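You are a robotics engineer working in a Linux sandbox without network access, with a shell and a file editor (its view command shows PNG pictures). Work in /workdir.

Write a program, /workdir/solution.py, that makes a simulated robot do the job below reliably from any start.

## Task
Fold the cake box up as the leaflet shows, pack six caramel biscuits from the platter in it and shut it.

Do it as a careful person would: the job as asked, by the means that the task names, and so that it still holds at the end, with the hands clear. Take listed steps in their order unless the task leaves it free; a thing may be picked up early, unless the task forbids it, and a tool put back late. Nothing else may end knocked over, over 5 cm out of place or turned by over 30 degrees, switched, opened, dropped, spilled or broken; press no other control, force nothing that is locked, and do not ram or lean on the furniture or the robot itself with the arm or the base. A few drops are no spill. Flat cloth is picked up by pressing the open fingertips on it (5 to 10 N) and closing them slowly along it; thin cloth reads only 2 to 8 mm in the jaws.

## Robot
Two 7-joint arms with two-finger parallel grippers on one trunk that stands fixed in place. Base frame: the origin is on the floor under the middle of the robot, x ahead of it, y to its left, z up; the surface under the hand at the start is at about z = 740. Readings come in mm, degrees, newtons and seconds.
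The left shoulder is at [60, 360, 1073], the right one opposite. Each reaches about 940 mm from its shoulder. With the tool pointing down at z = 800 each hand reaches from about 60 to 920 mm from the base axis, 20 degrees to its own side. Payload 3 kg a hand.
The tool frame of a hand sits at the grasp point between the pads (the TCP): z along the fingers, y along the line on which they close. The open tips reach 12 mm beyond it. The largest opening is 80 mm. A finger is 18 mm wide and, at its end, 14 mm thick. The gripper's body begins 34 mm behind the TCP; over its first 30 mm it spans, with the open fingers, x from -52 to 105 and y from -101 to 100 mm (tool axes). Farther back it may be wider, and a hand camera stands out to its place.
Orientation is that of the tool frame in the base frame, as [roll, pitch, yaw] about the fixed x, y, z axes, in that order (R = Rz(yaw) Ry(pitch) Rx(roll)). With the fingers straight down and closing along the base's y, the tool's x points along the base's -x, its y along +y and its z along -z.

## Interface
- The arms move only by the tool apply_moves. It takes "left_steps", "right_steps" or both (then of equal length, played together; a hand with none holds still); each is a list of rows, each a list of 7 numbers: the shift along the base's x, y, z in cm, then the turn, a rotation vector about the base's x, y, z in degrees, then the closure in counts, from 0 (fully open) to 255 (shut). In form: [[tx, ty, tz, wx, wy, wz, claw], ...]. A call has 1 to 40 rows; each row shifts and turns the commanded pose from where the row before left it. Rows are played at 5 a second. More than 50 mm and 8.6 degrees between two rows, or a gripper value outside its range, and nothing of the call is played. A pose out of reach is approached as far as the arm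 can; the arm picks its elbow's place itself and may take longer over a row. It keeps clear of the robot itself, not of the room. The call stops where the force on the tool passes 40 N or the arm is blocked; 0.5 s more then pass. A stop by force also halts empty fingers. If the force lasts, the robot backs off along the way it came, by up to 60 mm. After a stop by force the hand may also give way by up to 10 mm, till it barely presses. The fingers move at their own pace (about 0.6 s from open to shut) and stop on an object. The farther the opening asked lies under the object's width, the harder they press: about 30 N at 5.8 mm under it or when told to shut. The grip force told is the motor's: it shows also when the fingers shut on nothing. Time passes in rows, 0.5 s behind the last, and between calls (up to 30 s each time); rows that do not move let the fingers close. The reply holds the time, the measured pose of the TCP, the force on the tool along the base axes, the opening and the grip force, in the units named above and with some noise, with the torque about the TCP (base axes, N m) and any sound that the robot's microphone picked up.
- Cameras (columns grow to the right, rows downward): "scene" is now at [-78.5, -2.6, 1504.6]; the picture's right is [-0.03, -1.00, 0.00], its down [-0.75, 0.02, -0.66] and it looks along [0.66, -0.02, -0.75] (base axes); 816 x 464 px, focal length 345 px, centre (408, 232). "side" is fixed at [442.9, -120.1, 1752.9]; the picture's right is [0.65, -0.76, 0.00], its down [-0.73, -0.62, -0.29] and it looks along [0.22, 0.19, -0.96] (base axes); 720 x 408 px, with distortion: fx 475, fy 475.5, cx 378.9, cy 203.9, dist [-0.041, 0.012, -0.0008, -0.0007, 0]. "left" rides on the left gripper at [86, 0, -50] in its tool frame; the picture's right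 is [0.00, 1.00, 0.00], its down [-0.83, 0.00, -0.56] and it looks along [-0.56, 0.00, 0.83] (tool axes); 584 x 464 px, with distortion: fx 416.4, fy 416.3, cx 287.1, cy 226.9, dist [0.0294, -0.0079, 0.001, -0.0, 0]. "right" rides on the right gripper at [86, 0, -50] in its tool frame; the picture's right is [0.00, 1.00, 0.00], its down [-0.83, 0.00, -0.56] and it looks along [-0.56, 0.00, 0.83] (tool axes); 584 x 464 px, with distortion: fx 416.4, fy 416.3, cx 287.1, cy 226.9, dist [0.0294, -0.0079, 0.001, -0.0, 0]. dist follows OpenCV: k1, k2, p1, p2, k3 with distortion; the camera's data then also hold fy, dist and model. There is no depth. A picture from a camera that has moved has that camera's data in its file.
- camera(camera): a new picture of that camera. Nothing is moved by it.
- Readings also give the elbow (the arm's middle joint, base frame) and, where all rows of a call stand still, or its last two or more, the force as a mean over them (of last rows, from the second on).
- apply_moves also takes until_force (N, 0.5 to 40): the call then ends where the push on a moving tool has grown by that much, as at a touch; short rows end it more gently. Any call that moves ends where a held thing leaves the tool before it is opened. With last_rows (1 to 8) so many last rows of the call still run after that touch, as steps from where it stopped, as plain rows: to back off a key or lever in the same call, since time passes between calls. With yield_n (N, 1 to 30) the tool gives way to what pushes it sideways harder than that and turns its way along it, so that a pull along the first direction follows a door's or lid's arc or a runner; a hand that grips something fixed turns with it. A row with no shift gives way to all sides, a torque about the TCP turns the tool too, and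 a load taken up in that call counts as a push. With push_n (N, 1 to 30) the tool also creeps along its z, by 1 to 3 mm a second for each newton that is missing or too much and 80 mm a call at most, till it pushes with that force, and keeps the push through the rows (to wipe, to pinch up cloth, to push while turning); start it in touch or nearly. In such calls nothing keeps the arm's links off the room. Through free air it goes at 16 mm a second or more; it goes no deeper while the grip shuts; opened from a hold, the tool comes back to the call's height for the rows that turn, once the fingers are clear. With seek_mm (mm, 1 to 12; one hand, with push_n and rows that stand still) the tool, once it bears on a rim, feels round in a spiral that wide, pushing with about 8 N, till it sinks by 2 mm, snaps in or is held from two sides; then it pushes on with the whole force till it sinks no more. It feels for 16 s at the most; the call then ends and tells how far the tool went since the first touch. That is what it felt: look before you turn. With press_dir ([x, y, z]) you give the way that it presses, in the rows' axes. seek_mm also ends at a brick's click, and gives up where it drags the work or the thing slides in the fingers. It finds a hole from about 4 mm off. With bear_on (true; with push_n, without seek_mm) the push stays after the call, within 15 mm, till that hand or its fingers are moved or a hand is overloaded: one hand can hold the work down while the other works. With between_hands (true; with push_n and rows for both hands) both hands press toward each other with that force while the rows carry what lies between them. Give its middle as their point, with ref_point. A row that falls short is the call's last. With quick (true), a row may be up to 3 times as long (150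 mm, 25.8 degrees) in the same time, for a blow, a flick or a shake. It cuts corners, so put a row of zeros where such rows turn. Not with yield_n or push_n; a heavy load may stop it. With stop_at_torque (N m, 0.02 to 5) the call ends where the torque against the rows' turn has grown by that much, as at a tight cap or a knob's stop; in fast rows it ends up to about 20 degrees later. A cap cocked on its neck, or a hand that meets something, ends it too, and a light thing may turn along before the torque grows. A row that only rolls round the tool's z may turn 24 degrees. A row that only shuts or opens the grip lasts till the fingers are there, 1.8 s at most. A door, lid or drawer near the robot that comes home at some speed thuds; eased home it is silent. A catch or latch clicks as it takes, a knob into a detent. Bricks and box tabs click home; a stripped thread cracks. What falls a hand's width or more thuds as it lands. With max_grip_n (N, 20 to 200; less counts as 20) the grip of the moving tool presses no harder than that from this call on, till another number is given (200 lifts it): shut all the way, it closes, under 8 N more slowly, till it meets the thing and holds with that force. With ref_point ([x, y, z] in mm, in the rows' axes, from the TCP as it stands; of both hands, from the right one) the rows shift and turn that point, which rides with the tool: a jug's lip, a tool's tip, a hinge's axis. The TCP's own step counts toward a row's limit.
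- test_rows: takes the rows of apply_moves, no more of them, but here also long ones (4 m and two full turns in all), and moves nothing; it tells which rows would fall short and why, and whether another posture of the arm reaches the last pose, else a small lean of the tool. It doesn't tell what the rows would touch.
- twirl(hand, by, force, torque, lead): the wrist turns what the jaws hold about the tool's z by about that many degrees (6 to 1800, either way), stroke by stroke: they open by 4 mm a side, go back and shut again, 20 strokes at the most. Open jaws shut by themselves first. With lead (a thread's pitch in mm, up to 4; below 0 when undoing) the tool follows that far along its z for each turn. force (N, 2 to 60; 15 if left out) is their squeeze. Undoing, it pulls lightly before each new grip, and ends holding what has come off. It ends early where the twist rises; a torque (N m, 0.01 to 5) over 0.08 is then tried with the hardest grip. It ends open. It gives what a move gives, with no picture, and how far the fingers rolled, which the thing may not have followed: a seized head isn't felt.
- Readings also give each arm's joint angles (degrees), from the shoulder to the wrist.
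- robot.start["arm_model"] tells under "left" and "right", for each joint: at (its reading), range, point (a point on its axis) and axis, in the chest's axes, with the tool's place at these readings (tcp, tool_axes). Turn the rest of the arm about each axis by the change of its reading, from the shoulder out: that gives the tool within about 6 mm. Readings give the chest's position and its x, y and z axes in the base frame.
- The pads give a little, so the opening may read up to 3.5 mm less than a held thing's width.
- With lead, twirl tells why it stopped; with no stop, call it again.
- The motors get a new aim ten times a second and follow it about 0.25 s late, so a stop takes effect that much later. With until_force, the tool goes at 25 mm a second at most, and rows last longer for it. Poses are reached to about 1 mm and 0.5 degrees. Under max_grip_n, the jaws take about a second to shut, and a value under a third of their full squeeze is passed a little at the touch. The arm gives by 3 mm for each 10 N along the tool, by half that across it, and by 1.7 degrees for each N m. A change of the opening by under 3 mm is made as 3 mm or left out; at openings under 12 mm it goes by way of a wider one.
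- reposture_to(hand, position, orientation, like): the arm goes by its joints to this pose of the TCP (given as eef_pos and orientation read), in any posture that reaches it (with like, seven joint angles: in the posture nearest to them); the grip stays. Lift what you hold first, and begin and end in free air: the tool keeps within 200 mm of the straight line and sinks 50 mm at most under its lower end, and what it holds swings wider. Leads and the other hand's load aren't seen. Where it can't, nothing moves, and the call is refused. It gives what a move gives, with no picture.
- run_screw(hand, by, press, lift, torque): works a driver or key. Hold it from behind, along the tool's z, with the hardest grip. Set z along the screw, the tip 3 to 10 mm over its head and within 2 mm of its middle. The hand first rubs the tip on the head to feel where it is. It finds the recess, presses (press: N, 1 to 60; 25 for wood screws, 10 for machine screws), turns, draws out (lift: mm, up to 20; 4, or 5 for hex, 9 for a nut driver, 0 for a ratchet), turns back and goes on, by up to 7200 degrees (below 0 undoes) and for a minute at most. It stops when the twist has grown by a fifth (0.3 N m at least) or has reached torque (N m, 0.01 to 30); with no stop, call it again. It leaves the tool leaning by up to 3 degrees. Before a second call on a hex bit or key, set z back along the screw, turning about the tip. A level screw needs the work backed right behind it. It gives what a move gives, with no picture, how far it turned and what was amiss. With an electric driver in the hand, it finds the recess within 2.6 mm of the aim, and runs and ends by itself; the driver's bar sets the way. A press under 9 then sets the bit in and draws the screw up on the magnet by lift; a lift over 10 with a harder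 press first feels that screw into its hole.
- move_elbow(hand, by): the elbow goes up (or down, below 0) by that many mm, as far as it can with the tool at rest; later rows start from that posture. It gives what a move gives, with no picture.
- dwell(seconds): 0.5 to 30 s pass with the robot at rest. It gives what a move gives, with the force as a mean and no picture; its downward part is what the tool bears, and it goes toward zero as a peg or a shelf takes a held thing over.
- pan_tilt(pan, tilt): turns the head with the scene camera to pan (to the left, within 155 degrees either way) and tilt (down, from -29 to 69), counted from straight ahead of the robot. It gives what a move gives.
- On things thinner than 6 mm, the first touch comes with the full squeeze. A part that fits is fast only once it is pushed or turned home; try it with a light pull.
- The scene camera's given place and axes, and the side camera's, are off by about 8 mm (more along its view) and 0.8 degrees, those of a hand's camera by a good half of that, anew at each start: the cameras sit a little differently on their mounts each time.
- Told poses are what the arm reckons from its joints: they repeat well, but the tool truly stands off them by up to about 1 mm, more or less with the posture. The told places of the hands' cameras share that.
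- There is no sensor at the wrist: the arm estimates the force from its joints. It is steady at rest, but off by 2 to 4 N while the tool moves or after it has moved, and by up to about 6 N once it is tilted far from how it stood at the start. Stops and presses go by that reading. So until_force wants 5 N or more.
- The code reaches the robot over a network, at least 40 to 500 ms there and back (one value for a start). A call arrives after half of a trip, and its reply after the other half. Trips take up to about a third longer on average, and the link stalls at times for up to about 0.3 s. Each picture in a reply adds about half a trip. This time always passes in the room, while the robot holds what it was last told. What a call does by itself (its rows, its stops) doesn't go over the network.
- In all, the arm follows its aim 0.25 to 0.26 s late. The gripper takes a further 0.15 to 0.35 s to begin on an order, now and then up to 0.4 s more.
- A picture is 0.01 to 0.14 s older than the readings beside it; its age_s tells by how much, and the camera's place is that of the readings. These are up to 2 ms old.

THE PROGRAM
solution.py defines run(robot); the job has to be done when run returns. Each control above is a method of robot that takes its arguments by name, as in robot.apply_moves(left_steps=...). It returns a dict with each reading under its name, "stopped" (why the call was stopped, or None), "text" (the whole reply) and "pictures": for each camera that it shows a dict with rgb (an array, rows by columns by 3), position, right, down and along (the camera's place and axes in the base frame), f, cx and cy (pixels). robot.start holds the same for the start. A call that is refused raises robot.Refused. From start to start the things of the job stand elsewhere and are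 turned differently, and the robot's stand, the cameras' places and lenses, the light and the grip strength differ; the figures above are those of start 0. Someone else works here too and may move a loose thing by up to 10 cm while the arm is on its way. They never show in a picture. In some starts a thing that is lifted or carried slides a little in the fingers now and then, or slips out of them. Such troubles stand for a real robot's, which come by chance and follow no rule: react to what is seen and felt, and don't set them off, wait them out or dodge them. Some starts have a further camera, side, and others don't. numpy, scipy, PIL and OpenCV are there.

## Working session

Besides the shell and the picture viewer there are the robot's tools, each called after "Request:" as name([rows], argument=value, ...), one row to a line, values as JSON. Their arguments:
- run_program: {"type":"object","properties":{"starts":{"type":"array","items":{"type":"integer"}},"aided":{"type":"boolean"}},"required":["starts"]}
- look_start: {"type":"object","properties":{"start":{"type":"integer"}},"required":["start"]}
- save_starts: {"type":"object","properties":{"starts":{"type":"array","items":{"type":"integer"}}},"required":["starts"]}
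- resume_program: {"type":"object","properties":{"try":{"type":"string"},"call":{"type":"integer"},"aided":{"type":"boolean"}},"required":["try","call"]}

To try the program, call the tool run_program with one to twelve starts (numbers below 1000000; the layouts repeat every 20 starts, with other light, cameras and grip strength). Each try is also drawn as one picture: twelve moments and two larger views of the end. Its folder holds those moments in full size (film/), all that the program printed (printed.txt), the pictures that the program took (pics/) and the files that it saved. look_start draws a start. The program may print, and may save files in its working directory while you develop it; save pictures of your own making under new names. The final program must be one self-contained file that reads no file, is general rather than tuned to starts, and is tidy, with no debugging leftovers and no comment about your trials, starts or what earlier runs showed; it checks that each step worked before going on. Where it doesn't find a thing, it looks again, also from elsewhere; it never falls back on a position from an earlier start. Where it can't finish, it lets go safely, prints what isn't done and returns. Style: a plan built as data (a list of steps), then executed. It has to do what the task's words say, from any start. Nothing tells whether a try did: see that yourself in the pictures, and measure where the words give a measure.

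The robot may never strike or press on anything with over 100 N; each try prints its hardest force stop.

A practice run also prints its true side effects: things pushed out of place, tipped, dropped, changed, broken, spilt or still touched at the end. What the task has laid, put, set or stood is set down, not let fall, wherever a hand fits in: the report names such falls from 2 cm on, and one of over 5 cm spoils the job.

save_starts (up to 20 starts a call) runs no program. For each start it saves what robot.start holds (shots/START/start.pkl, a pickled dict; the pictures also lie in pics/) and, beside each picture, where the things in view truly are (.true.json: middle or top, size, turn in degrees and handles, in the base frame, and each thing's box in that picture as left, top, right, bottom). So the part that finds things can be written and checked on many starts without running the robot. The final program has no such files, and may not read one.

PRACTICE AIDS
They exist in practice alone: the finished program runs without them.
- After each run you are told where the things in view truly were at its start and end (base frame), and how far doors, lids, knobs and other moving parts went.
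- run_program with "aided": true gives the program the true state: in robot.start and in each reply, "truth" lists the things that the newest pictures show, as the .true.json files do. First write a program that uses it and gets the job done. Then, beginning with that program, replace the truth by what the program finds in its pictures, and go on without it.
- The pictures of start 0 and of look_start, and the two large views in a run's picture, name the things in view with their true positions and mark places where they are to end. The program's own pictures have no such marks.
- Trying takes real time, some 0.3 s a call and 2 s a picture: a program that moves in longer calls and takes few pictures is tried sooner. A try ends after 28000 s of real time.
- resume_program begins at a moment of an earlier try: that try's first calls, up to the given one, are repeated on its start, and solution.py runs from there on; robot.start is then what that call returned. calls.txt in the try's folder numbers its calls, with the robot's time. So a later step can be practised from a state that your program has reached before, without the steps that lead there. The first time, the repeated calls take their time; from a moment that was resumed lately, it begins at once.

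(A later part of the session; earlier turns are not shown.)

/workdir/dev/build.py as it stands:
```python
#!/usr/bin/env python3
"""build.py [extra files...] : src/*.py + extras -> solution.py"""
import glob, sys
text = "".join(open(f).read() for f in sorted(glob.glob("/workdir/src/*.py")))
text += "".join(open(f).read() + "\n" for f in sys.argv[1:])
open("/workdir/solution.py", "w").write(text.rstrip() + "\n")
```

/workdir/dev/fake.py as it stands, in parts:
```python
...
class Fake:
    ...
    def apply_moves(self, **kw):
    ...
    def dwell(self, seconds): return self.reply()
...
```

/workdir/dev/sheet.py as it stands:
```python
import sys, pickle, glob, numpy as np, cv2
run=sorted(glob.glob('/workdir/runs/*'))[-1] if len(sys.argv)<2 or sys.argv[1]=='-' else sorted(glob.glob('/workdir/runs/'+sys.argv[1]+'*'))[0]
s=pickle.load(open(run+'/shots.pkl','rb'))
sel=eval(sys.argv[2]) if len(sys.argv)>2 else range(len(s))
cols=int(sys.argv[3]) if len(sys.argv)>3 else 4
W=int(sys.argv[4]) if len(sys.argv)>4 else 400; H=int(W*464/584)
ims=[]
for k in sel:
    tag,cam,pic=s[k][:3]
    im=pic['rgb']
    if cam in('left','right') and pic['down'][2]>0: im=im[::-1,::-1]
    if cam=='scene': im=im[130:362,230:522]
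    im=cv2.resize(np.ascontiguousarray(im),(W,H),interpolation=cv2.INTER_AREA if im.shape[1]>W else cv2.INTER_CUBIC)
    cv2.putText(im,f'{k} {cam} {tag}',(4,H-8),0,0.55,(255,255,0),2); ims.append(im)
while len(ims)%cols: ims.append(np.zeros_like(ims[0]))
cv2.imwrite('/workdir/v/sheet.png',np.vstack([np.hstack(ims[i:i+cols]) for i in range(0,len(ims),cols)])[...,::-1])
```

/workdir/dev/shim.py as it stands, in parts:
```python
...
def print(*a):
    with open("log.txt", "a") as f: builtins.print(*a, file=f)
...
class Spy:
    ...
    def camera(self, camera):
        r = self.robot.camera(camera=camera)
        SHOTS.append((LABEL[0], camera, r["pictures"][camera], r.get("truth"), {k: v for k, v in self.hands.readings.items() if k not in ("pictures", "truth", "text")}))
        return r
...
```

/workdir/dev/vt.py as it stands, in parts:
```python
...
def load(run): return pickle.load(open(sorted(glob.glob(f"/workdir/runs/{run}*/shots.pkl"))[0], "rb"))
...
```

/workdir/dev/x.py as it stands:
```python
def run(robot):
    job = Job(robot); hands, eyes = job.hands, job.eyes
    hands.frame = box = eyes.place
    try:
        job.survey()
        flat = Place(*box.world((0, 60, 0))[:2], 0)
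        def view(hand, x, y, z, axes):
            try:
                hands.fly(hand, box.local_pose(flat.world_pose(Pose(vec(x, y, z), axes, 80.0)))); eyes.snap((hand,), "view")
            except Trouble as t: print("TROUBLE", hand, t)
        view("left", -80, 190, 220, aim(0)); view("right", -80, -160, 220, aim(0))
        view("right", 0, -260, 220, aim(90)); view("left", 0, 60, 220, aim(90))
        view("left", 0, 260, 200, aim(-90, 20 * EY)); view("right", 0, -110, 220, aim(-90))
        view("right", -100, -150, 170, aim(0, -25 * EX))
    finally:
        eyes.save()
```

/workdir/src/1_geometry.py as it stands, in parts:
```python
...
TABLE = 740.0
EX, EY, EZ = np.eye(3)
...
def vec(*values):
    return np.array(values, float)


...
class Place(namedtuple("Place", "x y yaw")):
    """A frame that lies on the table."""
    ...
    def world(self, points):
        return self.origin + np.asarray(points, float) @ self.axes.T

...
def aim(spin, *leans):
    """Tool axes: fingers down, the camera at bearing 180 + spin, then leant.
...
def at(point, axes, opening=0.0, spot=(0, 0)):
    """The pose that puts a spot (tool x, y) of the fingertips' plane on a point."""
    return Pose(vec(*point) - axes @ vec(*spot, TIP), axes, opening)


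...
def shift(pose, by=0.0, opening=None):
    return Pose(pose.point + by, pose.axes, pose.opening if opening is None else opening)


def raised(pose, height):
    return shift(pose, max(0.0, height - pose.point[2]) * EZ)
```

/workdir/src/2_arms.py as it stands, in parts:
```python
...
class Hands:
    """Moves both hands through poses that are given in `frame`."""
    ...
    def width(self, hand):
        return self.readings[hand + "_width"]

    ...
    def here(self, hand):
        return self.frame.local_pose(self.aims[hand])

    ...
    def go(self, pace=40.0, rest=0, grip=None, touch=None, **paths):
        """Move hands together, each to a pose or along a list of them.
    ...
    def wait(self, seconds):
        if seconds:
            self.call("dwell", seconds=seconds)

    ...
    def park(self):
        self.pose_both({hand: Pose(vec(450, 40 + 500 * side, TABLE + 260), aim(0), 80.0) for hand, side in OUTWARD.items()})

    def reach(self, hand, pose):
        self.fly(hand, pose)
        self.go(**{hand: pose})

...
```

```bash
cd /workdir; cat > dev/t9.py <<'EOF'
import sys
from vt import *
run = sys.argv[1]; R = load(run)
for i, rec in enumerate(R):
    if rec[0].startswith("pack") and (len(sys.argv) < 3 or rec[0][-1] in sys.argv[2]) and rec[1] != "left":
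        print(i, rec[0][-1], rec[1], "t%.1f" % rec[4]["time"], np.round(rec[4]["right_eef_pos"]).astype(int), [tuple(int(v) for v in t["centre"]) for t in rec[3] if "biscuit" in t["name"] and (t["centre"][1] < 90)])
EOF
cd dev; python3 t9.py 048_start8 56; echo; python3 t9.py 048_start17 1; echo;  python3 t9.py 048_start5 12; echo; python3 t9.py 048_start18 2; cd ..; grep -B8 -A3 " 1134" runs/048_start8/calls.txt; cat runs/048_start8/printed.txt | tail -5
```

```text
105 5 scene t1092.5 [478  27 960] [(580, -94, 758), (619, -161, 758)]
106 5 right t1098.9 [ 616 -160  818] [(580, -94, 758), (619, -161, 758)]
108 5 right t1121.9 [478  27 960] [(580, -94, 758)]
109 6 scene t1121.9 [478  27 960] [(580, -94, 758)]
110 6 right t1128.4 [578 -93 819] [(580, -94, 758)]
112 6 right t1152.1 [477  27 960] [(9350, -7550, -59990)]
113 6 scene t1152.1 [477  27 960] [(9350, -7550, -59990)]
114 6 scene t1156.8 [ 532 -480 1001] [(9350, -7550, -59990)]
115 6 right t1156.8 [ 532 -480 1001] [(9350, -7550, -59990)]
116 6 scene t1158.9 [ 533 -299 1000] [(9350, -7550, -59990)]
118 6 right t1170.7 [477  27 960] [(9350, -7550, -59990)]
119 6 scene t1170.7 [477  27 960] [(9350, -7550, -59990)]
120 6 scene t1175.3 [ 533 -480 1000] [(9350, -7550, -59990)]
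121 6 right t1175.3 [ 533 -480 1000] [(9350, -7550, -59990)]
122 6 scene t1177.4 [ 532 -299 1000] [(9350, -7550, -59990)]
123 6 right t1177.4 [ 532 -299 1000] [(9350, -7550, -59990)]
124 6 scene t1180.2 [ 532 -120 1000] [(9350, -7550, -59990)]
125 6 right t1180.2 [ 532 -120 1000] [(9350, -7550, -59990)]
127 6 right t1193.5 [478  28 960] [(9350, -7550, -59990)]
128 6 scene t1193.5 [478  28 960] [(9350, -7550, -59990)]
129 6 scene t1198.1 [ 532 -480  999] [(9350, -7550, -59990)]
130 6 right t1198.1 [ 532 -480  999] [(9350, -7550, -59990)]
131 6 scene t1200.4 [ 532 -300 1000] [(9350, -7550, -59990)]
132 6 right t1200.4 [ 532 -300 1000] [(9350, -7550, -59990)]
133 6 scene t1203.1 [ 533 -120 1000] [(9350, -7550, -59990)]
134 6 right t1203.1 [ 533 -120 1000] [(9350, -7550, -59990)]
136 6 right t1216.4 [478  27 960] [(9350, -7550, -59990)]
137 6 scene t1216.4 [478  27 960] [(9350, -7550, -59990)]
138 6 scene t1221.0 [ 532 -480 1000] [(9350, -7550, -59990)]
139 6 right t1221.0 [ 532 -480 1000] [(9350, -7550, -59990)]
140 6 scene t1223.2 [ 533 -300 1000] [(9350, -7550, -59990)]
141 6 right t1223.2 [ 533 -300 1000] [(9350, -7550, -59990)]
142 6 scene t1225.9 [ 533 -120 1000] [(9350, -7550, -59990)]
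143 6 right t1225.9 [ 533 -120 1000] [(9350, -7550, -59990)]

88 1 right t923.6 [477  26 960] [(496, -154, 758), (574, -156, 758), (498, -78, 758), (654, -81, 758), (576, -80, 758), (652, -157, 758)]
89 1 scene t923.6 [477  26 960] [(496, -154, 758), (574, -156, 758), (498, -78, 758), (654, -81, 758), (576, -80, 758), (652, -157, 758)]
90 1 right t929.4 [ 574 -154  819] [(496, -154, 758), (592, -131, 758), (498, -78, 758), (654, -81, 758), (576, -80, 758), (652, -157, 758)]
91 1 right t930.5 [ 590 -131  819] [(496, -154, 758), (592, -131, 758), (498, -78, 758), (654, -81, 758), (576, -80, 758), (652, -157, 758)]
93 1 right t950.8 [476  28 960] [(496, -154, 758), (592, -131, 758), (498, -78, 758), (654, -81, 758), (576, -79, 758), (652, -157, 758)]
94 1 scene t950.8 [476  28 960] [(496, -154, 758), (592, -131, 758), (498, -78, 758), (654, -81, 758), (576, -79, 758), (652, -157, 758)]
95 1 right t957.7 [ 590 -132  818] [(496, -154, 758), (592, -131, 758), (498, -78, 758), (654, -81, 758), (576, -79, 758), (652, -157, 758)]
97 1 right t980.0 [476  28 960] [(498, -78, 758), (654, -81, 758), (576, -79, 758), (652, -157, 758), (496, -154, 758)]

92 1 right t1096.5 [478  27 960] [(627, -209, 758), (621, -285, 758), (465, -272, 758), (543, -279, 758), (471, -197, 758), (549, -203, 758)]
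93 1 scene t1096.5 [478  27 960] [(627, -209, 758), (621, -285, 758), (465, -272, 758), (543, -279, 758), (471, -197, 758), (549, -203, 758)]
94 1 right t1104.2 [ 543 -277  818] [(627, -209, 758), (621, -285, 758), (465, -272, 758), (543, -279, 758), (471, -197, 758), (549, -203, 758)]
96 1 right t1130.5 [477  28 960] [(627, -209, 758), (621, -285, 758), (465, -272, 758), (543, -278, 758), (471, -197, 758), (549, -203, 758)]
97 1 scene t1130.5 [477  28 960] [(627, -209, 758), (621, -285, 758), (465, -272, 758), (543, -278, 758), (471, -197, 758), (549, -203, 758)]
98 1 right t1138.6 [ 543 -276  818] [(627, -209, 758), (621, -285, 758), (465, -272, 758), (543, -278, 758), (471, -197, 758), (549, -203, 758)]
100 1 right t1164.0 [477  28 960] [(621, -285, 758), (465, -272, 758), (471, -197, 758), (549, -203, 758), (627, -209, 758)]
101 2 scene t1164.0 [477  28 960] [(621, -285, 758), (465, -272, 758), (471, -197, 758), (549, -203, 758), (627, -209, 758)]
102 2 right t1171.5 [ 549 -202  818] [(621, -285, 758), (465, -272, 758), (471, -197, 758), (549, -203, 758), (627, -209, 758)]
104 2 right t1199.0 [477  28 960] [(544, -177, 758), (465, -272, 758), (621, -285, 758), (471, -197, 758), (627, -209, 758)]
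105 2 scene t1199.0 [477  28 960] [(544, -177, 758), (465, -272, 758), (621, -285, 758), (471, -197, 758), (627, -209, 758)]
106 2 right t1206.8 [ 542 -177  817] [(544, -177, 758), (465, -272, 758), (621, -285, 758), (471, -197, 758), (627, -209, 758)]
108 2 right t1232.3 [477  27 960] [(465, -272, 758), (621, -285, 758), (471, -197, 758), (627, -209, 758)]

93 2 scene t990.4 [477  27 960] [(635, -239, 758), (763, -357, 758), (613, -312, 758), (785, -284, 758), (688, -334, 758)]
94 2 right t996.0 [ 689 -336  818] [(635, -239, 758), (763, -357, 758), (613, -312, 758), (785, -284, 758), (688, -334, 758)]
95 2 right t997.0 [ 687 -333  818] [(635, -239, 758), (763, -357, 758), (613, -312, 758), (785, -284, 758), (688, -334, 758)]
97 2 right t1027.6 [477  27 960] [(9350, -7750, -59990), (763, -357, 758), (613, -312, 758), (785, -284, 758), (635, -239, 758)]
98 2 scene t1027.6 [477  27 960] [(9350, -7750, -59990), (763, -357, 758), (613, -312, 758), (785, -284, 758), (635, -239, 758)]
99 2 right t1035.4 [ 613 -314  819] [(9350, -7750, -59990), (763, -357, 758), (613, -312, 758), (785, -284, 758), (635, -239, 758)]
100 2 right t1036.4 [ 612 -312  818] [(9350, -7750, -59990), (763, -357, 758), (613, -312, 758), (785, -284, 758), (635, -239, 758)]
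102 2 right t1059.1 [477  27 960] [(9350, -7750, -59990), (763, -357, 758), (785, -284, 758), (635, -239, 758)]
587 1122.2 s camera
588 1122.7 s camera
589 1125.3 s reposture_to
590 1127.1 s apply_moves
591 1128.4 s apply_moves
592 1128.6 s camera
593 1129.9 s apply_moves
594 1132.1 s apply_moves
595 1134.1 s apply_moves
596 1136.7 s apply_moves
597 1140.9 s reposture_to
598 1142.7 s apply_moves
```

```bash
cd /workdir; python3 dev/sheet.py 048_start8 "[109,110,112,113]" 2 560; cp v/sheet.png v/a.png; python3 dev/sheet.py 048_start17 "[90,91,95]" 3 420;  grep -rn -i "biscuit\|break\|crash" dev/x.py | head
```

```text
(no output)
```

View /workdir/v/a.png

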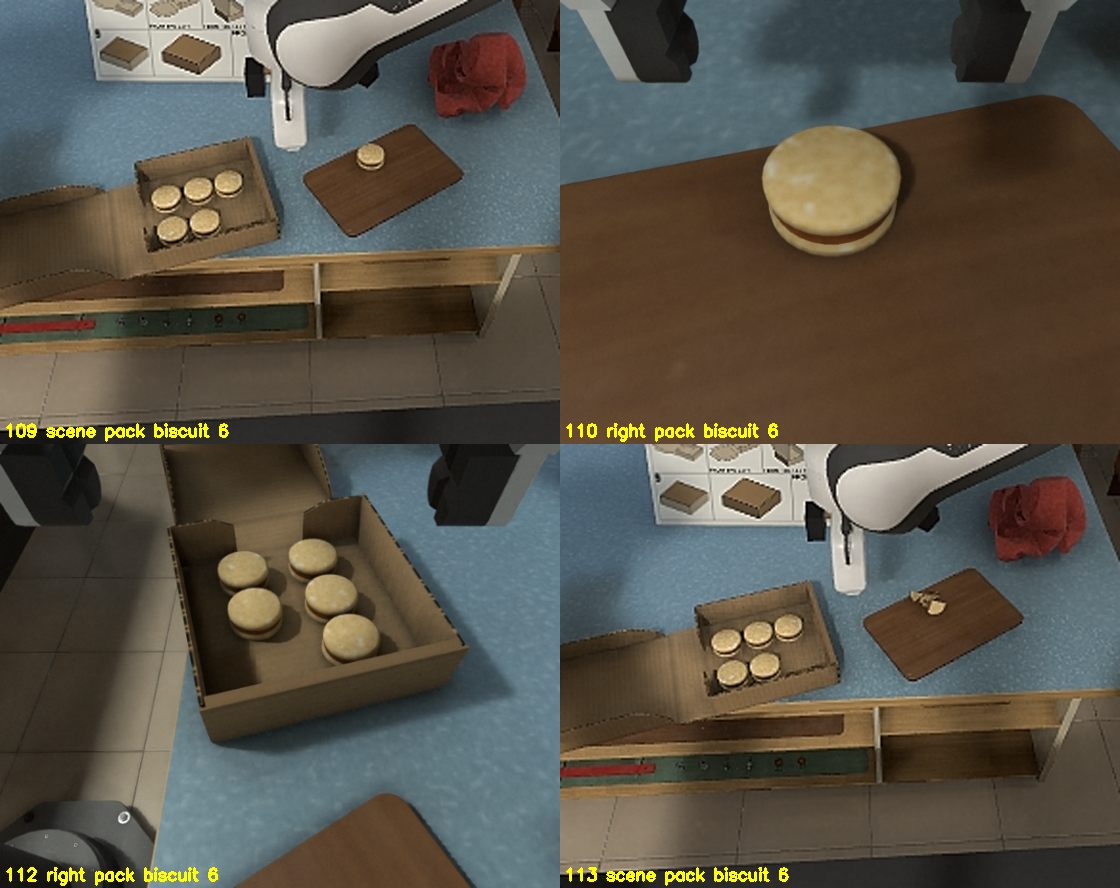

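```bash
cd /workdir; python3 - <<'EOF'
import json,glob,collections
c=collections.Counter()
for s in range(20):
    for f in glob.glob(f'shots/{s}/pics/*.true.json'):
        for t in json.load(open(f))['things']:
            if 'biscuit' in t['name']: c[tuple(t['size'])]+=1; last=t
print(c,last)
EOF
cat > dev/x1.py <<'EOF'
def run(robot):
    hands = Hands(robot)
    def say(tag):
        r = hands.readings
        b = [t["centre"] for t in r.get("truth", []) if "biscuit" in t["name"] and t["centre"][1] < 50]
        print(tag, f"t{r['time']:.1f} w{r['right_width']:.2f} g{r['right_gripper_force']:.1f}", vec(*r["right_contact_force"]), r["right_eef_pos"], b, r["stopped"] or "")
    def jaws(w, rest=2, **k):
        row = [0] * 6 + [255 * (1 - w / 80)]
        hands.readings = robot.apply_moves(right_steps=[row] * (1 + rest), **k); say(f"jaws {w} {k}")
    def lift(dz, w):
        hands.readings = robot.apply_moves(right_steps=[[0, 0, dz / 10, 0, 0, 0, 255 * (1 - w / 80)]]); hands.readings = robot.camera(camera="right") | {}; say(f"   lift {dz}")
    say("start")
    jaws(52, max_grip_n=20)
    for w in (46, 45.5, 45, 44.5, 44, 43.5, 43, 42, 41):
        jaws(w + 3.3); jaws(w)
        hands.readings = robot.dwell(seconds=0.5); say("   dwell")
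        jaws(52.5)
EOF
python3 dev/build.py dev/shim.py dev/x1.py
```

```text
Counter({(45.0, 44.0, 20.0): 480}) {'name': 'caramel biscuit', 'centre': [611.0, -142.0, 758.0], 'size': [45.0, 44.0, 20.0], 'yaw': 38.0, 'tilt': 0, 'foot_top_z': [748.0, 768.0]}
```

Request:
resume_program(try="048_start8", call=594, aided=true)

```text
start 8: the program ran to its end; ended at 1185 s after 37 calls; force stops 0; side effects: none; picture: runs/049_start8/film.png
truly, at the start (base frame, mm): cake box middle [544.0, 237.0, 741.0], turned -3.0 degrees; caramel biscuit middle [475.0, -65.0, 758.0], turned -110.0 degrees; cake box inside top [544.0, 239.0, 743.0], turned -3.0 degrees; caramel biscuit middle [619.0, -161.0, 758.0], turned 10.0 degrees; caramel biscuit middle [580.0, -94.0, 758.0], turned -70.0 degrees; caramel biscuit middle [541.0, -26.0, 758.0], turned -150.0 degrees; caramel biscuit middle [514.0, -132.0, 758.0], turned -30.0 degrees; caramel biscuit middle [553.0, -200.0, 758.0], turned 50.0 degrees; red t-shirt middle [776.0, -307.0, 772.0], its own corners (two of the hem, then the upper outer ends) [[758.0, -316.0, 761.0], [779.0, -322.0, 741.0], [795.0, -247.0, 741.0], [800.0, -412.0, 747.0]], the middle of its top edge [838.0, -311.0, 741.0], 19% lying open; cake box right side middle [658.0, 232.0, 741.0], turned to 0.0 degrees (shut 90.0, open 0.0); platter middle [547.0, -113.0, 744.0], turned -150.0 degrees; cake box right front ear middle [652.0, 111.0, 741.0], turned to -0.0 degrees (shut 90.0, open 0.0); cake box right back ear middle [663.0, 350.0, 741.0], turned to 0.0 degrees (shut 90.0, open 0.0); cake box leaflet middle [898.0, 194.0, 873.0], turned -93.0 degrees; cake box front wall middle [538.0, 118.0, 741.0], turned to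 -0.0 degrees (shut 90.0, open 0.0); cake box back wall middle [549.0, 356.0, 741.0], turned to -0.0 degrees (shut 90.0, open 0.0)
truly, at the end (base frame, mm): cake box middle [493.0, 174.0, 741.0], turned 15.0 degrees; caramel biscuit middle [510.0, 236.0, 753.0], turned 60.0 degrees; cake box inside top [493.0, 175.0, 743.0], turned 15.0 degrees; caramel biscuit middle [446.0, 219.0, 753.0], turned -20.0 degrees; caramel biscuit middle [523.0, 187.0, 753.0], turned 140.0 degrees; caramel biscuit middle [458.0, 171.0, 753.0], turned -60.0 degrees; caramel biscuit middle [536.0, 141.0, 753.0], turned 101.0 degrees; caramel biscuit middle [580.0, -94.0, 758.0], turned -70.0 degrees; platter middle [547.0, -113.0, 744.0], turned -150.0 degrees; cake box front wall middle [518.0, 82.0, 766.0], turned to 89.6 degrees (shut 90.0, open 0.0); cake box wall top middle [517.0, 85.0, 791.0], turned to 76.2 degrees (shut 90.0, open 0.0); cake box inner wall middle [516.0, 89.0, 768.0], turned to 102.7 degrees (shut 90.0, open 0.0); cake box right front ear middle [575.0, 101.0, 766.0], turned to 89.6 degrees (shut 90.0, open 0.0); cake box right lid wing middle [512.0, 423.0, 762.0], turned to 97.8 degrees (shut 90.0, open 0.0); cake box left front ear middle [459.0, 70.0, 766.0], turned to 89.6 degrees (shut 90.0, open 0.0); cake box lid flap middle [407.0, 497.0, 759.0], turned to 52.5 degrees (shut 90.0, open 0.0)
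truly, parts that move: cake box right side turns from 90 (shut) to 0 (open) degrees: 0 at the start, 0 to 139.5 on the way, 89.9 at the end; cake box right front ear turns from 90 (shut) to 0 (open) degrees: -0 at the start, -0.8 to 149.4 on the way, 89.6 at the end; cake box right back ear turns from 90 (shut) to 0 (open) degrees: 0 at the start, -10.3 to 148.2 on the way, 87.6 at the end; cake box front wall turns from 90 (shut) to 0 (open) degrees: -0 at the start, -0.2 to 90.7 on the way, 89.6 at the end; cake box back wall turns from 90 (shut) to 0 (open) degrees: -0 at the start, -0 to 16.5 on the way, 1.3 at the end; cake box wall top turns from 90 (shut) to 0 (open) degrees: -0 at the start, -0.2 to 97.6 on the way, 76.2 at the end; cake box inner wall turns from 90 (shut) to 0 (open) degrees: 0 at the start, 0 to 114.9 on the way, 102.7 at the end; cake box left lid wing turns from 90 (shut) to 0 (open) degrees: 0 at the start, 0 to 163.6 on the way, 96.3 at the end
```

```bash
cd /workdir; dev/L 130
```

```text
start t1132.1 w61.90 g0.0 [ 0.3 -1.2 -1.8] [578.9, -94.0, 766.0] [[580.0, -94.0, 758.0]] 
jaws 52 {'max_grip_n': 20} t1134.0 w51.80 g0.2 [ 0.4 -1.  -1.8] [578.9, -94.1, 766.1] [[580.0, -94.0, 758.0]] 
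jaws 49.3 {} t1135.3 w49.00 g0.0 [ 0.4 -0.9 -2. ] [578.9, -94.1, 766.1] [[580.0, -94.0, 758.0]] 
jaws 46 {} t1136.5 w45.70 g0.1 [ 0.3 -0.8 -1.9] [578.9, -94.1, 766.1] [[580.0, -94.0, 758.0]] 
   dwell t1137.7 w45.70 g0.0 [ 0.5 -1.  -2. ] [578.9, -94.1, 766.1] [[580.0, -94.0, 758.0]] 
jaws 52.5 {} t1139.3 w52.90 g0.0 [ 0.5 -1.1 -2.1] [578.9, -94.1, 766.1] [[580.0, -94.0, 758.0]] 
jaws 48.8 {} t1141.0 w49.00 g0.1 [ 0.4 -1.2 -1.9] [578.9, -94.1, 766.1] [[580.0, -94.0, 758.0]] 
jaws 45.5 {} t1142.2 w45.70 g0.0 [ 0.4 -1.2 -1.9] [578.9, -94.1, 766.1] [[580.0, -94.0, 758.0]] 
   dwell t1143.4 w45.70 g0.1 [ 0.3 -1.2 -1.8] [578.9, -94.1, 766.1] [[580.0, -94.0, 758.0]] 
jaws 52.5 {} t1144.8 w52.90 g0.1 [ 0.4 -1.1 -2. ] [578.9, -94.1, 766.1] [[580.0, -94.0, 758.0]] 
jaws 48.3 {} t1146.5 w47.90 g0.1 [ 0.3 -1.1 -1.8] [578.9, -94.1, 766.1] [[580.0, -94.0, 758.0]] 
jaws 45 {} t1147.7 w44.60 g0.0 [ 0.2 -1.1 -1.9] [578.9, -94.1, 766.1] [[580.0, -94.0, 758.0]] 
   dwell t1148.9 w44.60 g0.1 [ 0.3 -1.1 -1.9] [578.9, -94.1, 766.1] [[580.0, -94.0, 758.0]] 
jaws 52.5 {} t1150.3 w52.90 g0.0 [ 0.2 -1.2 -1.9] [578.9, -94.1, 766.1] [[580.0, -94.0, 758.0]] 
jaws 47.8 {} t1152.0 w47.90 g0.1 [ 0.2 -1.2 -1.9] [578.9, -94.1, 766.1] [[580.0, -94.0, 758.0]] 
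jaws 44.5 {} t1153.3 w44.60 g0.0 [ 0.2 -1.2 -2. ] [578.9, -94.1, 766.1] [[580.0, -94.0, 758.0]] 
   dwell t1154.5 w44.60 g0.1 [ 0.1 -1.2 -2. ] [578.9, -94.1, 766.1] [[580.0, -94.0, 758.0]] 
jaws 52.5 {} t1156.2 w52.90 g0.1 [ 0.3 -1.2 -1.8] [578.9, -94.1, 766.1] [[580.0, -94.0, 758.0]] 
jaws 47.3 {} t1157.6 w47.90 g0.0 [ 0.2 -1.2 -1.9] [578.9, -94.1, 766.1] [[580.0, -94.0, 758.0]] 
jaws 44 {} t1158.8 w44.60 g2.9 [ 0.3 -1.3 -1.9] [578.9, -94.1, 766.1] [[580.0, -94.0, 758.0]] 
   dwell t1160.0 w44.60 g3.8 [ 0.2 -1.  -1.8] [578.9, -94.1, 766.1] [[580.0, -94.0, 758.0]] 
jaws 52.5 {} t1161.4 w52.60 g0.1 [ 0.4 -1.1 -1.9] [578.9, -94.1, 766.1] [[580.0, -94.0, 758.0]] 
jaws 46.8 {} t1163.0 w47.50 g0.0 [ 0.3 -1.3 -2. ] [578.9, -94.1, 766.1] [[580.0, -94.0, 758.0]] 
jaws 43.5 {} t1164.5 w44.60 g3.7 [ 0.  -1.  -2.1] [578.9, -94.1, 766.1] [[580.0, -94.0, 758.0]] 
   dwell t1165.6 w44.60 g3.9 [ 0.3 -1.  -2. ] [578.9, -94.1, 766.1] [[580.0, -94.0, 758.0]] 
jaws 52.5 {} t1167.1 w52.60 g0.0 [ 0.2 -1.  -1.9] [578.9, -94.1, 766.1] [[580.0, -94.0, 758.0]] 
jaws 46.3 {} t1168.7 w47.50 g0.1 [ 0.2 -1.  -1.9] [578.9, -94.1, 766.1] [[580.0, -94.0, 758.0]] 
jaws 43 {} t1170.2 w44.30 g7.2 [ 0.3 -1.  -1.9] [578.9, -94.1, 766.1] [[580.0, -94.0, 758.0]] 
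   dwell t1171.4 w44.30 g7.3 [ 0.2 -0.9 -2. ] [578.9, -94.1, 766.1] [[580.0, -94.0, 758.0]] 
jaws 52.5 {} t1172.8 w52.60 g0.0 [ 0.3 -1.  -2. ] [578.9, -94.1, 766.1] [[580.0, -94.0, 758.0]] 
jaws 45.3 {} t1175.0 w44.60 g1.2 [ 0.2 -1.  -2. ] [578.9, -94.1, 766.1] [[580.0, -94.0, 758.0]] 
jaws 42 {} t1176.4 w44.30 g10.8 [ 0.2 -1.1 -2. ] [578.9, -94.1, 766.1] [[580.0, -94.0, 758.0]] 
   dwell t1177.6 w44.30 g11.1 [ 0.1 -1.1 -1.9] [578.9, -94.1, 766.1] [[580.0, -94.0, 758.0]] 
jaws 52.5 {} t1179.3 w52.20 g0.1 [ 0.1 -1.1 -2.1] [578.9, -94.1, 766.1] [[580.0, -94.0, 758.0]] 
jaws 44.3 {} t1181.0 w44.60 g1.8 [ 0.2 -1.1 -1.9] [578.9, -94.1, 766.1] [[580.0, -94.0, 758.0]] 
jaws 41 {} t1182.6 w44.30 g14.0 [ 0.2 -1.2 -2. ] [578.9, -94.1, 766.1] [[580.0, -94.0, 758.0]] 
   dwell t1183.7 w44.30 g14.2 [ 0.2 -1.  -2.1] [578.9, -94.1, 766.1] [[580.0, -94.0, 758.0]] 
jaws 52.5 {} t1185.4 w52.20 g0.0 [ 0.1 -1.1 -2. ] [578.9, -94.1, 766.1] [[580.0, -94.0, 758.0]] 
```

```bash
cd /workdir; cat > dev/x1.py <<'EOF'
def run(robot):
    hands = Hands(robot)
    hands.aims["right"] = shift(hands.aims["right"], opening=62)
    axes = hands.here("right").axes
    def truth():
        r = robot.camera(camera="scene")
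        return [(t["centre"], t["tilt"]) for t in r.get("truth", []) if "biscuit" in t["name"] and t["centre"][1] < 50]
    def say(tag):
        r = hands.readings
        print(tag, f"t{r['time']:.1f} w{r['right_width']:.2f} g{r['right_gripper_force']:.1f}", vec(*r["right_contact_force"]), r["right_eef_pos"], truth())
    for height in (25, 35, 42, 48, 53, 58, 65, 75):
        b = truth()
        if not b or b[0][0][2] < 0: break
        x, y, _ = b[0][0]
        try:
            hands.go(right=[at((x, y, 40), axes, 56), at((x, y, 14), axes, 56)], pace=10)
            hands.jaws("right", 47, grip=20); hands.jaws("right", 43); say("held")
            hands.go(pace=25, right=[at((x, y, 42), axes, 43), at((x - 150, y - 100, 42), axes, 43), at((570, -110, 42), axes, 43), at((570, -110, 14 + height), axes, 43)]); say(f"at {height}")
            hands.jaws("right", 56); say("   dropped")
        except Trouble as t: print(t)
EOF
python3 dev/build.py dev/shim.py dev/x1.py
```

```text
(no output)
```

Request:
resume_program(try="048_start8", call=594, aided=true)

```text
start 8: the program ran to its end; ended at 1233 s after 72 calls; force stops 0; side effects: caramel cake was dropped, not set down; caramel biscuit was let fall 8 cm into its place; picture: runs/050_start8/film.png
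truly, at the start (base frame, mm): cake box middle [544.0, 237.0, 741.0], turned -3.0 degrees; caramel biscuit middle [475.0, -65.0, 758.0], turned -110.0 degrees; cake box inside top [544.0, 239.0, 743.0], turned -3.0 degrees; caramel biscuit middle [619.0, -161.0, 758.0], turned 10.0 degrees; caramel biscuit middle [580.0, -94.0, 758.0], turned -70.0 degrees; caramel biscuit middle [541.0, -26.0, 758.0], turned -150.0 degrees; caramel biscuit middle [514.0, -132.0, 758.0], turned -30.0 degrees; caramel biscuit middle [553.0, -200.0, 758.0], turned 50.0 degrees; red t-shirt middle [776.0, -307.0, 772.0], its own corners (two of the hem, then the upper outer ends) [[758.0, -316.0, 761.0], [779.0, -322.0, 741.0], [795.0, -247.0, 741.0], [800.0, -412.0, 747.0]], the middle of its top edge [838.0, -311.0, 741.0], 19% lying open; cake box right side middle [658.0, 232.0, 741.0], turned to 0.0 degrees (shut 90.0, open 0.0); platter middle [547.0, -113.0, 744.0], turned -150.0 degrees; cake box right front ear middle [652.0, 111.0, 741.0], turned to -0.0 degrees (shut 90.0, open 0.0); cake box right back ear middle [663.0, 350.0, 741.0], turned to 0.0 degrees (shut 90.0, open 0.0); cake box leaflet middle [898.0, 194.0, 873.0], turned -93.0 degrees; cake box front wall middle [538.0, 118.0, 741.0], turned to -0.0 degrees (shut 90.0, open 0.0); cake box back wall middle [549.0, 356.0, 741.0], turned to -0.0 degrees (shut 90.0, open 0.0)
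truly, at the end (base frame, mm): cake box middle [493.0, 174.0, 741.0], turned 15.0 degrees; caramel biscuit middle [510.0, 236.0, 753.0], turned 60.0 degrees; cake box inside top [493.0, 175.0, 743.0], turned 15.0 degrees; caramel biscuit middle [446.0, 219.0, 753.0], turned -20.0 degrees; caramel biscuit middle [523.0, 187.0, 753.0], turned 140.0 degrees; caramel biscuit middle [458.0, 171.0, 753.0], turned -60.0 degrees; caramel biscuit middle [536.0, 141.0, 753.0], turned 101.0 degrees; caramel biscuit middle [570.0, -109.0, 758.0], turned -63.0 degrees; platter middle [547.0, -113.0, 744.0], turned -150.0 degrees; cake box right lid wing middle [512.0, 423.0, 762.0], turned to 97.8 degrees (shut 90.0, open 0.0); cake box wall top middle [517.0, 85.0, 791.0], turned to 76.2 degrees (shut 90.0, open 0.0); cake box front wall middle [518.0, 82.0, 766.0], turned to 89.6 degrees (shut 90.0, open 0.0); cake box inner wall middle [516.0, 89.0, 768.0], turned to 102.7 degrees (shut 90.0, open 0.0); cake box lid flap middle [407.0, 497.0, 759.0], turned to 52.5 degrees (shut 90.0, open 0.0); cake box right front ear middle [575.0, 101.0, 766.0], turned to 89.6 degrees (shut 90.0, open 0.0); cake box left front ear middle [459.0, 70.0, 766.0], turned to 89.6 degrees (shut 90.0, open 0.0)
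truly, parts that move: cake box right side turns from 90 (shut) to 0 (open) degrees: 0 at the start, 0 to 0 on the way, 0 at the end; cake box right front ear turns from 90 (shut) to 0 (open) degrees: -0 at the start, -0 to 89.6 on the way, 89.6 at the end; cake box right back ear turns from 90 (shut) to 0 (open) degrees: 0 at the start, 0 to 0 on the way, 0 at the end; cake box front wall turns from 90 (shut) to 0 (open) degrees: -0 at the start, -0 to 89.6 on the way, 89.6 at the end; cake box back wall turns from 90 (shut) to 0 (open) degrees: -0 at the start, -0 to -0 on the way, -0 at the end; cake box wall top turns from 90 (shut) to 0 (open) degrees: 76.2 at the start, 76.2 to 76.2 on the way, 76.2 at the end; cake box inner wall turns from 90 (shut) to 0 (open) degrees: 102.7 at the start, 102.7 to 102.7 on the way, 102.7 at the end; cake box right lid wing turns from 90 (shut) to 0 (open) degrees: 97.8 at the start, 97.8 to 97.8 on the way, 97.8 at the end
```

```bash
cd /workdir; dev/L 150
```

```text
held t1137.6 w44.60 g6.6 [ 0.2  0.1 -0.3] [579.9, -93.5, 765.9] [([580.0, -93.0, 758.0], 0)]
at 25 t1142.0 w44.30 g5.9 [-0.2  0.3  0.5] [570.6, -109.3, 790.7] [([571.0, -109.0, 783.0], 0)]
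   dropped t1144.1 w56.20 g0.1 [0.  0.3 0.6] [570.5, -109.5, 790.7] [([571.0, -109.0, 758.0], 0)]
held t1149.4 w44.30 g4.7 [ 1.  -0.1 -0.4] [571.8, -108.9, 765.7] [([571.0, -109.0, 758.0], 0)]
at 35 t1154.2 w44.30 g5.2 [ 1.  -1.1 -1.8] [570.2, -109.2, 800.8] [([570.0, -109.0, 794.0], 0)]
   dropped t1156.3 w56.20 g0.1 [ 1.2 -1.5 -1.9] [570.1, -109.3, 801.1] [([570.0, -109.0, 758.0], 0)]
held t1162.0 w44.30 g4.0 [ 0.4  0.6 -0.1] [570.5, -108.6, 765.4] [([569.0, -109.0, 758.0], 0)]
at 42 t1166.8 w44.30 g3.6 [-0.3 -0.7 -0.7] [571.1, -109.6, 807.7] [([570.0, -109.0, 801.0], 0)]
   dropped t1168.8 w56.20 g0.1 [-0.3 -0.6 -0.1] [571.0, -109.3, 807.8] [([570.0, -109.0, 758.0], 0)]
held t1174.6 w44.30 g4.3 [-0.1 -0.6 -0.4] [570.7, -108.7, 765.0] [([570.0, -109.0, 758.0], 0)]
at 48 t1179.2 w44.30 g3.8 [ 0.8 -1.4 -1.5] [570.3, -109.4, 813.8] [([570.0, -109.0, 807.0], 0)]
   dropped t1181.1 w56.20 g0.1 [ 0.5 -1.  -1. ] [570.7, -109.2, 813.6] [([570.0, -109.0, 758.0], 0)]
held t1187.1 w44.30 g3.9 [-0.8 -0.5  0.6] [571.1, -108.0, 765.7] [([570.0, -108.0, 758.0], 0)]
at 53 t1191.9 w44.30 g3.4 [-0.2 -0.7 -1.1] [570.8, -109.2, 818.5] [([569.0, -109.0, 811.0], 0)]
   dropped t1193.8 w56.20 g0.1 [ 0.1 -0.7 -0.6] [570.6, -109.2, 818.5] [([569.0, -109.0, 758.0], 0)]
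held t1199.8 w43.90 g3.4 [ 0.6 -0.5  0.3] [569.7, -108.0, 765.5] [([569.0, -108.0, 758.0], 0)]
at 58 t1204.6 w43.90 g4.1 [-0.2 -0.6 -2.3] [571.2, -109.6, 823.5] [([571.0, -109.0, 816.0], 0)]
   dropped t1206.7 w56.20 g0.1 [-0.1 -0.6 -1.7] [571.3, -108.7, 823.6] [([570.0, -109.0, 758.0], 0)]
held t1212.7 w43.90 g4.4 [-0.1 -0.4 -0.2] [571.5, -108.5, 764.9] [([570.0, -109.0, 758.0], 0)]
at 65 t1217.6 w43.90 g4.2 [ 0.1 -0.4 -0.7] [571.5, -109.1, 829.8] [([570.0, -109.0, 823.0], 0)]
   dropped t1219.7 w55.80 g0.0 [ 0.2 -0.7 -0.6] [571.4, -109.0, 830.3] [([570.0, -109.0, 758.0], 0)]
held t1225.5 w43.90 g4.7 [ 0.5 -0.5  0.4] [571.7, -108.3, 764.9] [([570.0, -109.0, 758.0], 0)]
at 75 t1230.4 w43.90 g4.5 [ 0.6 -0.8 -1.5] [571.8, -109.7, 840.1] [([570.0, -109.0, 834.0], 0)]
   dropped t1232.4 w55.80 g0.1 [ 0.  -0.9 -1.3] [571.5, -109.2, 840.2] [([570.0, -109.0, 758.0], 0)]
```

```bash
cd /workdir; cat > dev/x1.py <<'EOF'
def run(robot):
    hands = Hands(robot)
    hands.park()
    axes = aim(0)
    def truth(cam="scene"):
        r = robot.camera(camera=cam)
        return [(vec(*t["centre"]) - TABLE * EZ, t["tilt"]) for t in r.get("truth", []) if "biscuit" in t["name"] and t["centre"][2] > 0]
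    first = truth()
    box = [t for t in robot.camera(camera="scene")["truth"] if t["name"] == "cake box"][0]
    place = Place(*box["centre"][:2], box["yaw"])
    todo = [b[0] for b in first]
    spots = [place.world((x, y, 3)) - TABLE * EZ for y in (-20, -90) for x in (-65, 0, 65)]
    for k in range(6):
        b, spot = todo[k], spots[k]
        for attempt in range(4):
            try:
                hands.reach("right", at((b[0], b[1], 66), axes, 62)); hands.wait(1.5)
                seen = truth("right") + truth()
                b = min((s[0] for s in seen if s[0][2] > 0), key=lambda p: np.linalg.norm(p[:2] - b[:2]))
                x, y, z = b
                hands.go(right=[at((x, y, 66), axes, 58), at((x, y, z - 4), axes, 58)], pace=10)
                hands.jaws("right", 47, grip=20); hands.jaws("right", 42)
                g, t0 = hands.readings["right_gripper_force"], hands.readings["time"]
                hands.go(pace=15, right=[at((x, y, 70), axes, 42), at((*spot[:2], 70), axes, 42), at((*spot[:2], 30), axes, 42)])
                tip = hands.here("right").point - 12 * EZ
                p, tilt = min(truth("right"), key=lambda s: np.linalg.norm(s[0] - tip))
                print(k, f"g{g:.0f}->{hands.readings['right_gripper_force']:.0f} w{hands.width('right')} dur {hands.readings['time'] - t0:.1f} offset", p - tip, "tilt", tilt)
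                hands.go(pace=5, right=at((*spot[:2], 10 + tip[2] + 4 - p[2]), axes, 42)); hands.jaws("right", 54)
                hands.go(right=at((*spot[:2], 70), axes, 54))
                break
            except Trouble as t:
                tip = hands.here("right").point - 12 * EZ
                hands.wait(1)
                p, tilt = min(truth("right") + truth(), key=lambda s: np.linalg.norm(s[0][:2] - tip[:2]))
                print(k, "  TROUBLE", str(t)[:90], f"after {hands.readings['time'] - t0:.1f}", tip, "now", p, tilt); b = p
                hands.go(right=raised(hands.here("right"), 100))
EOF
python3 dev/build.py dev/shim.py dev/x1.py
```

```text
(no output)
```

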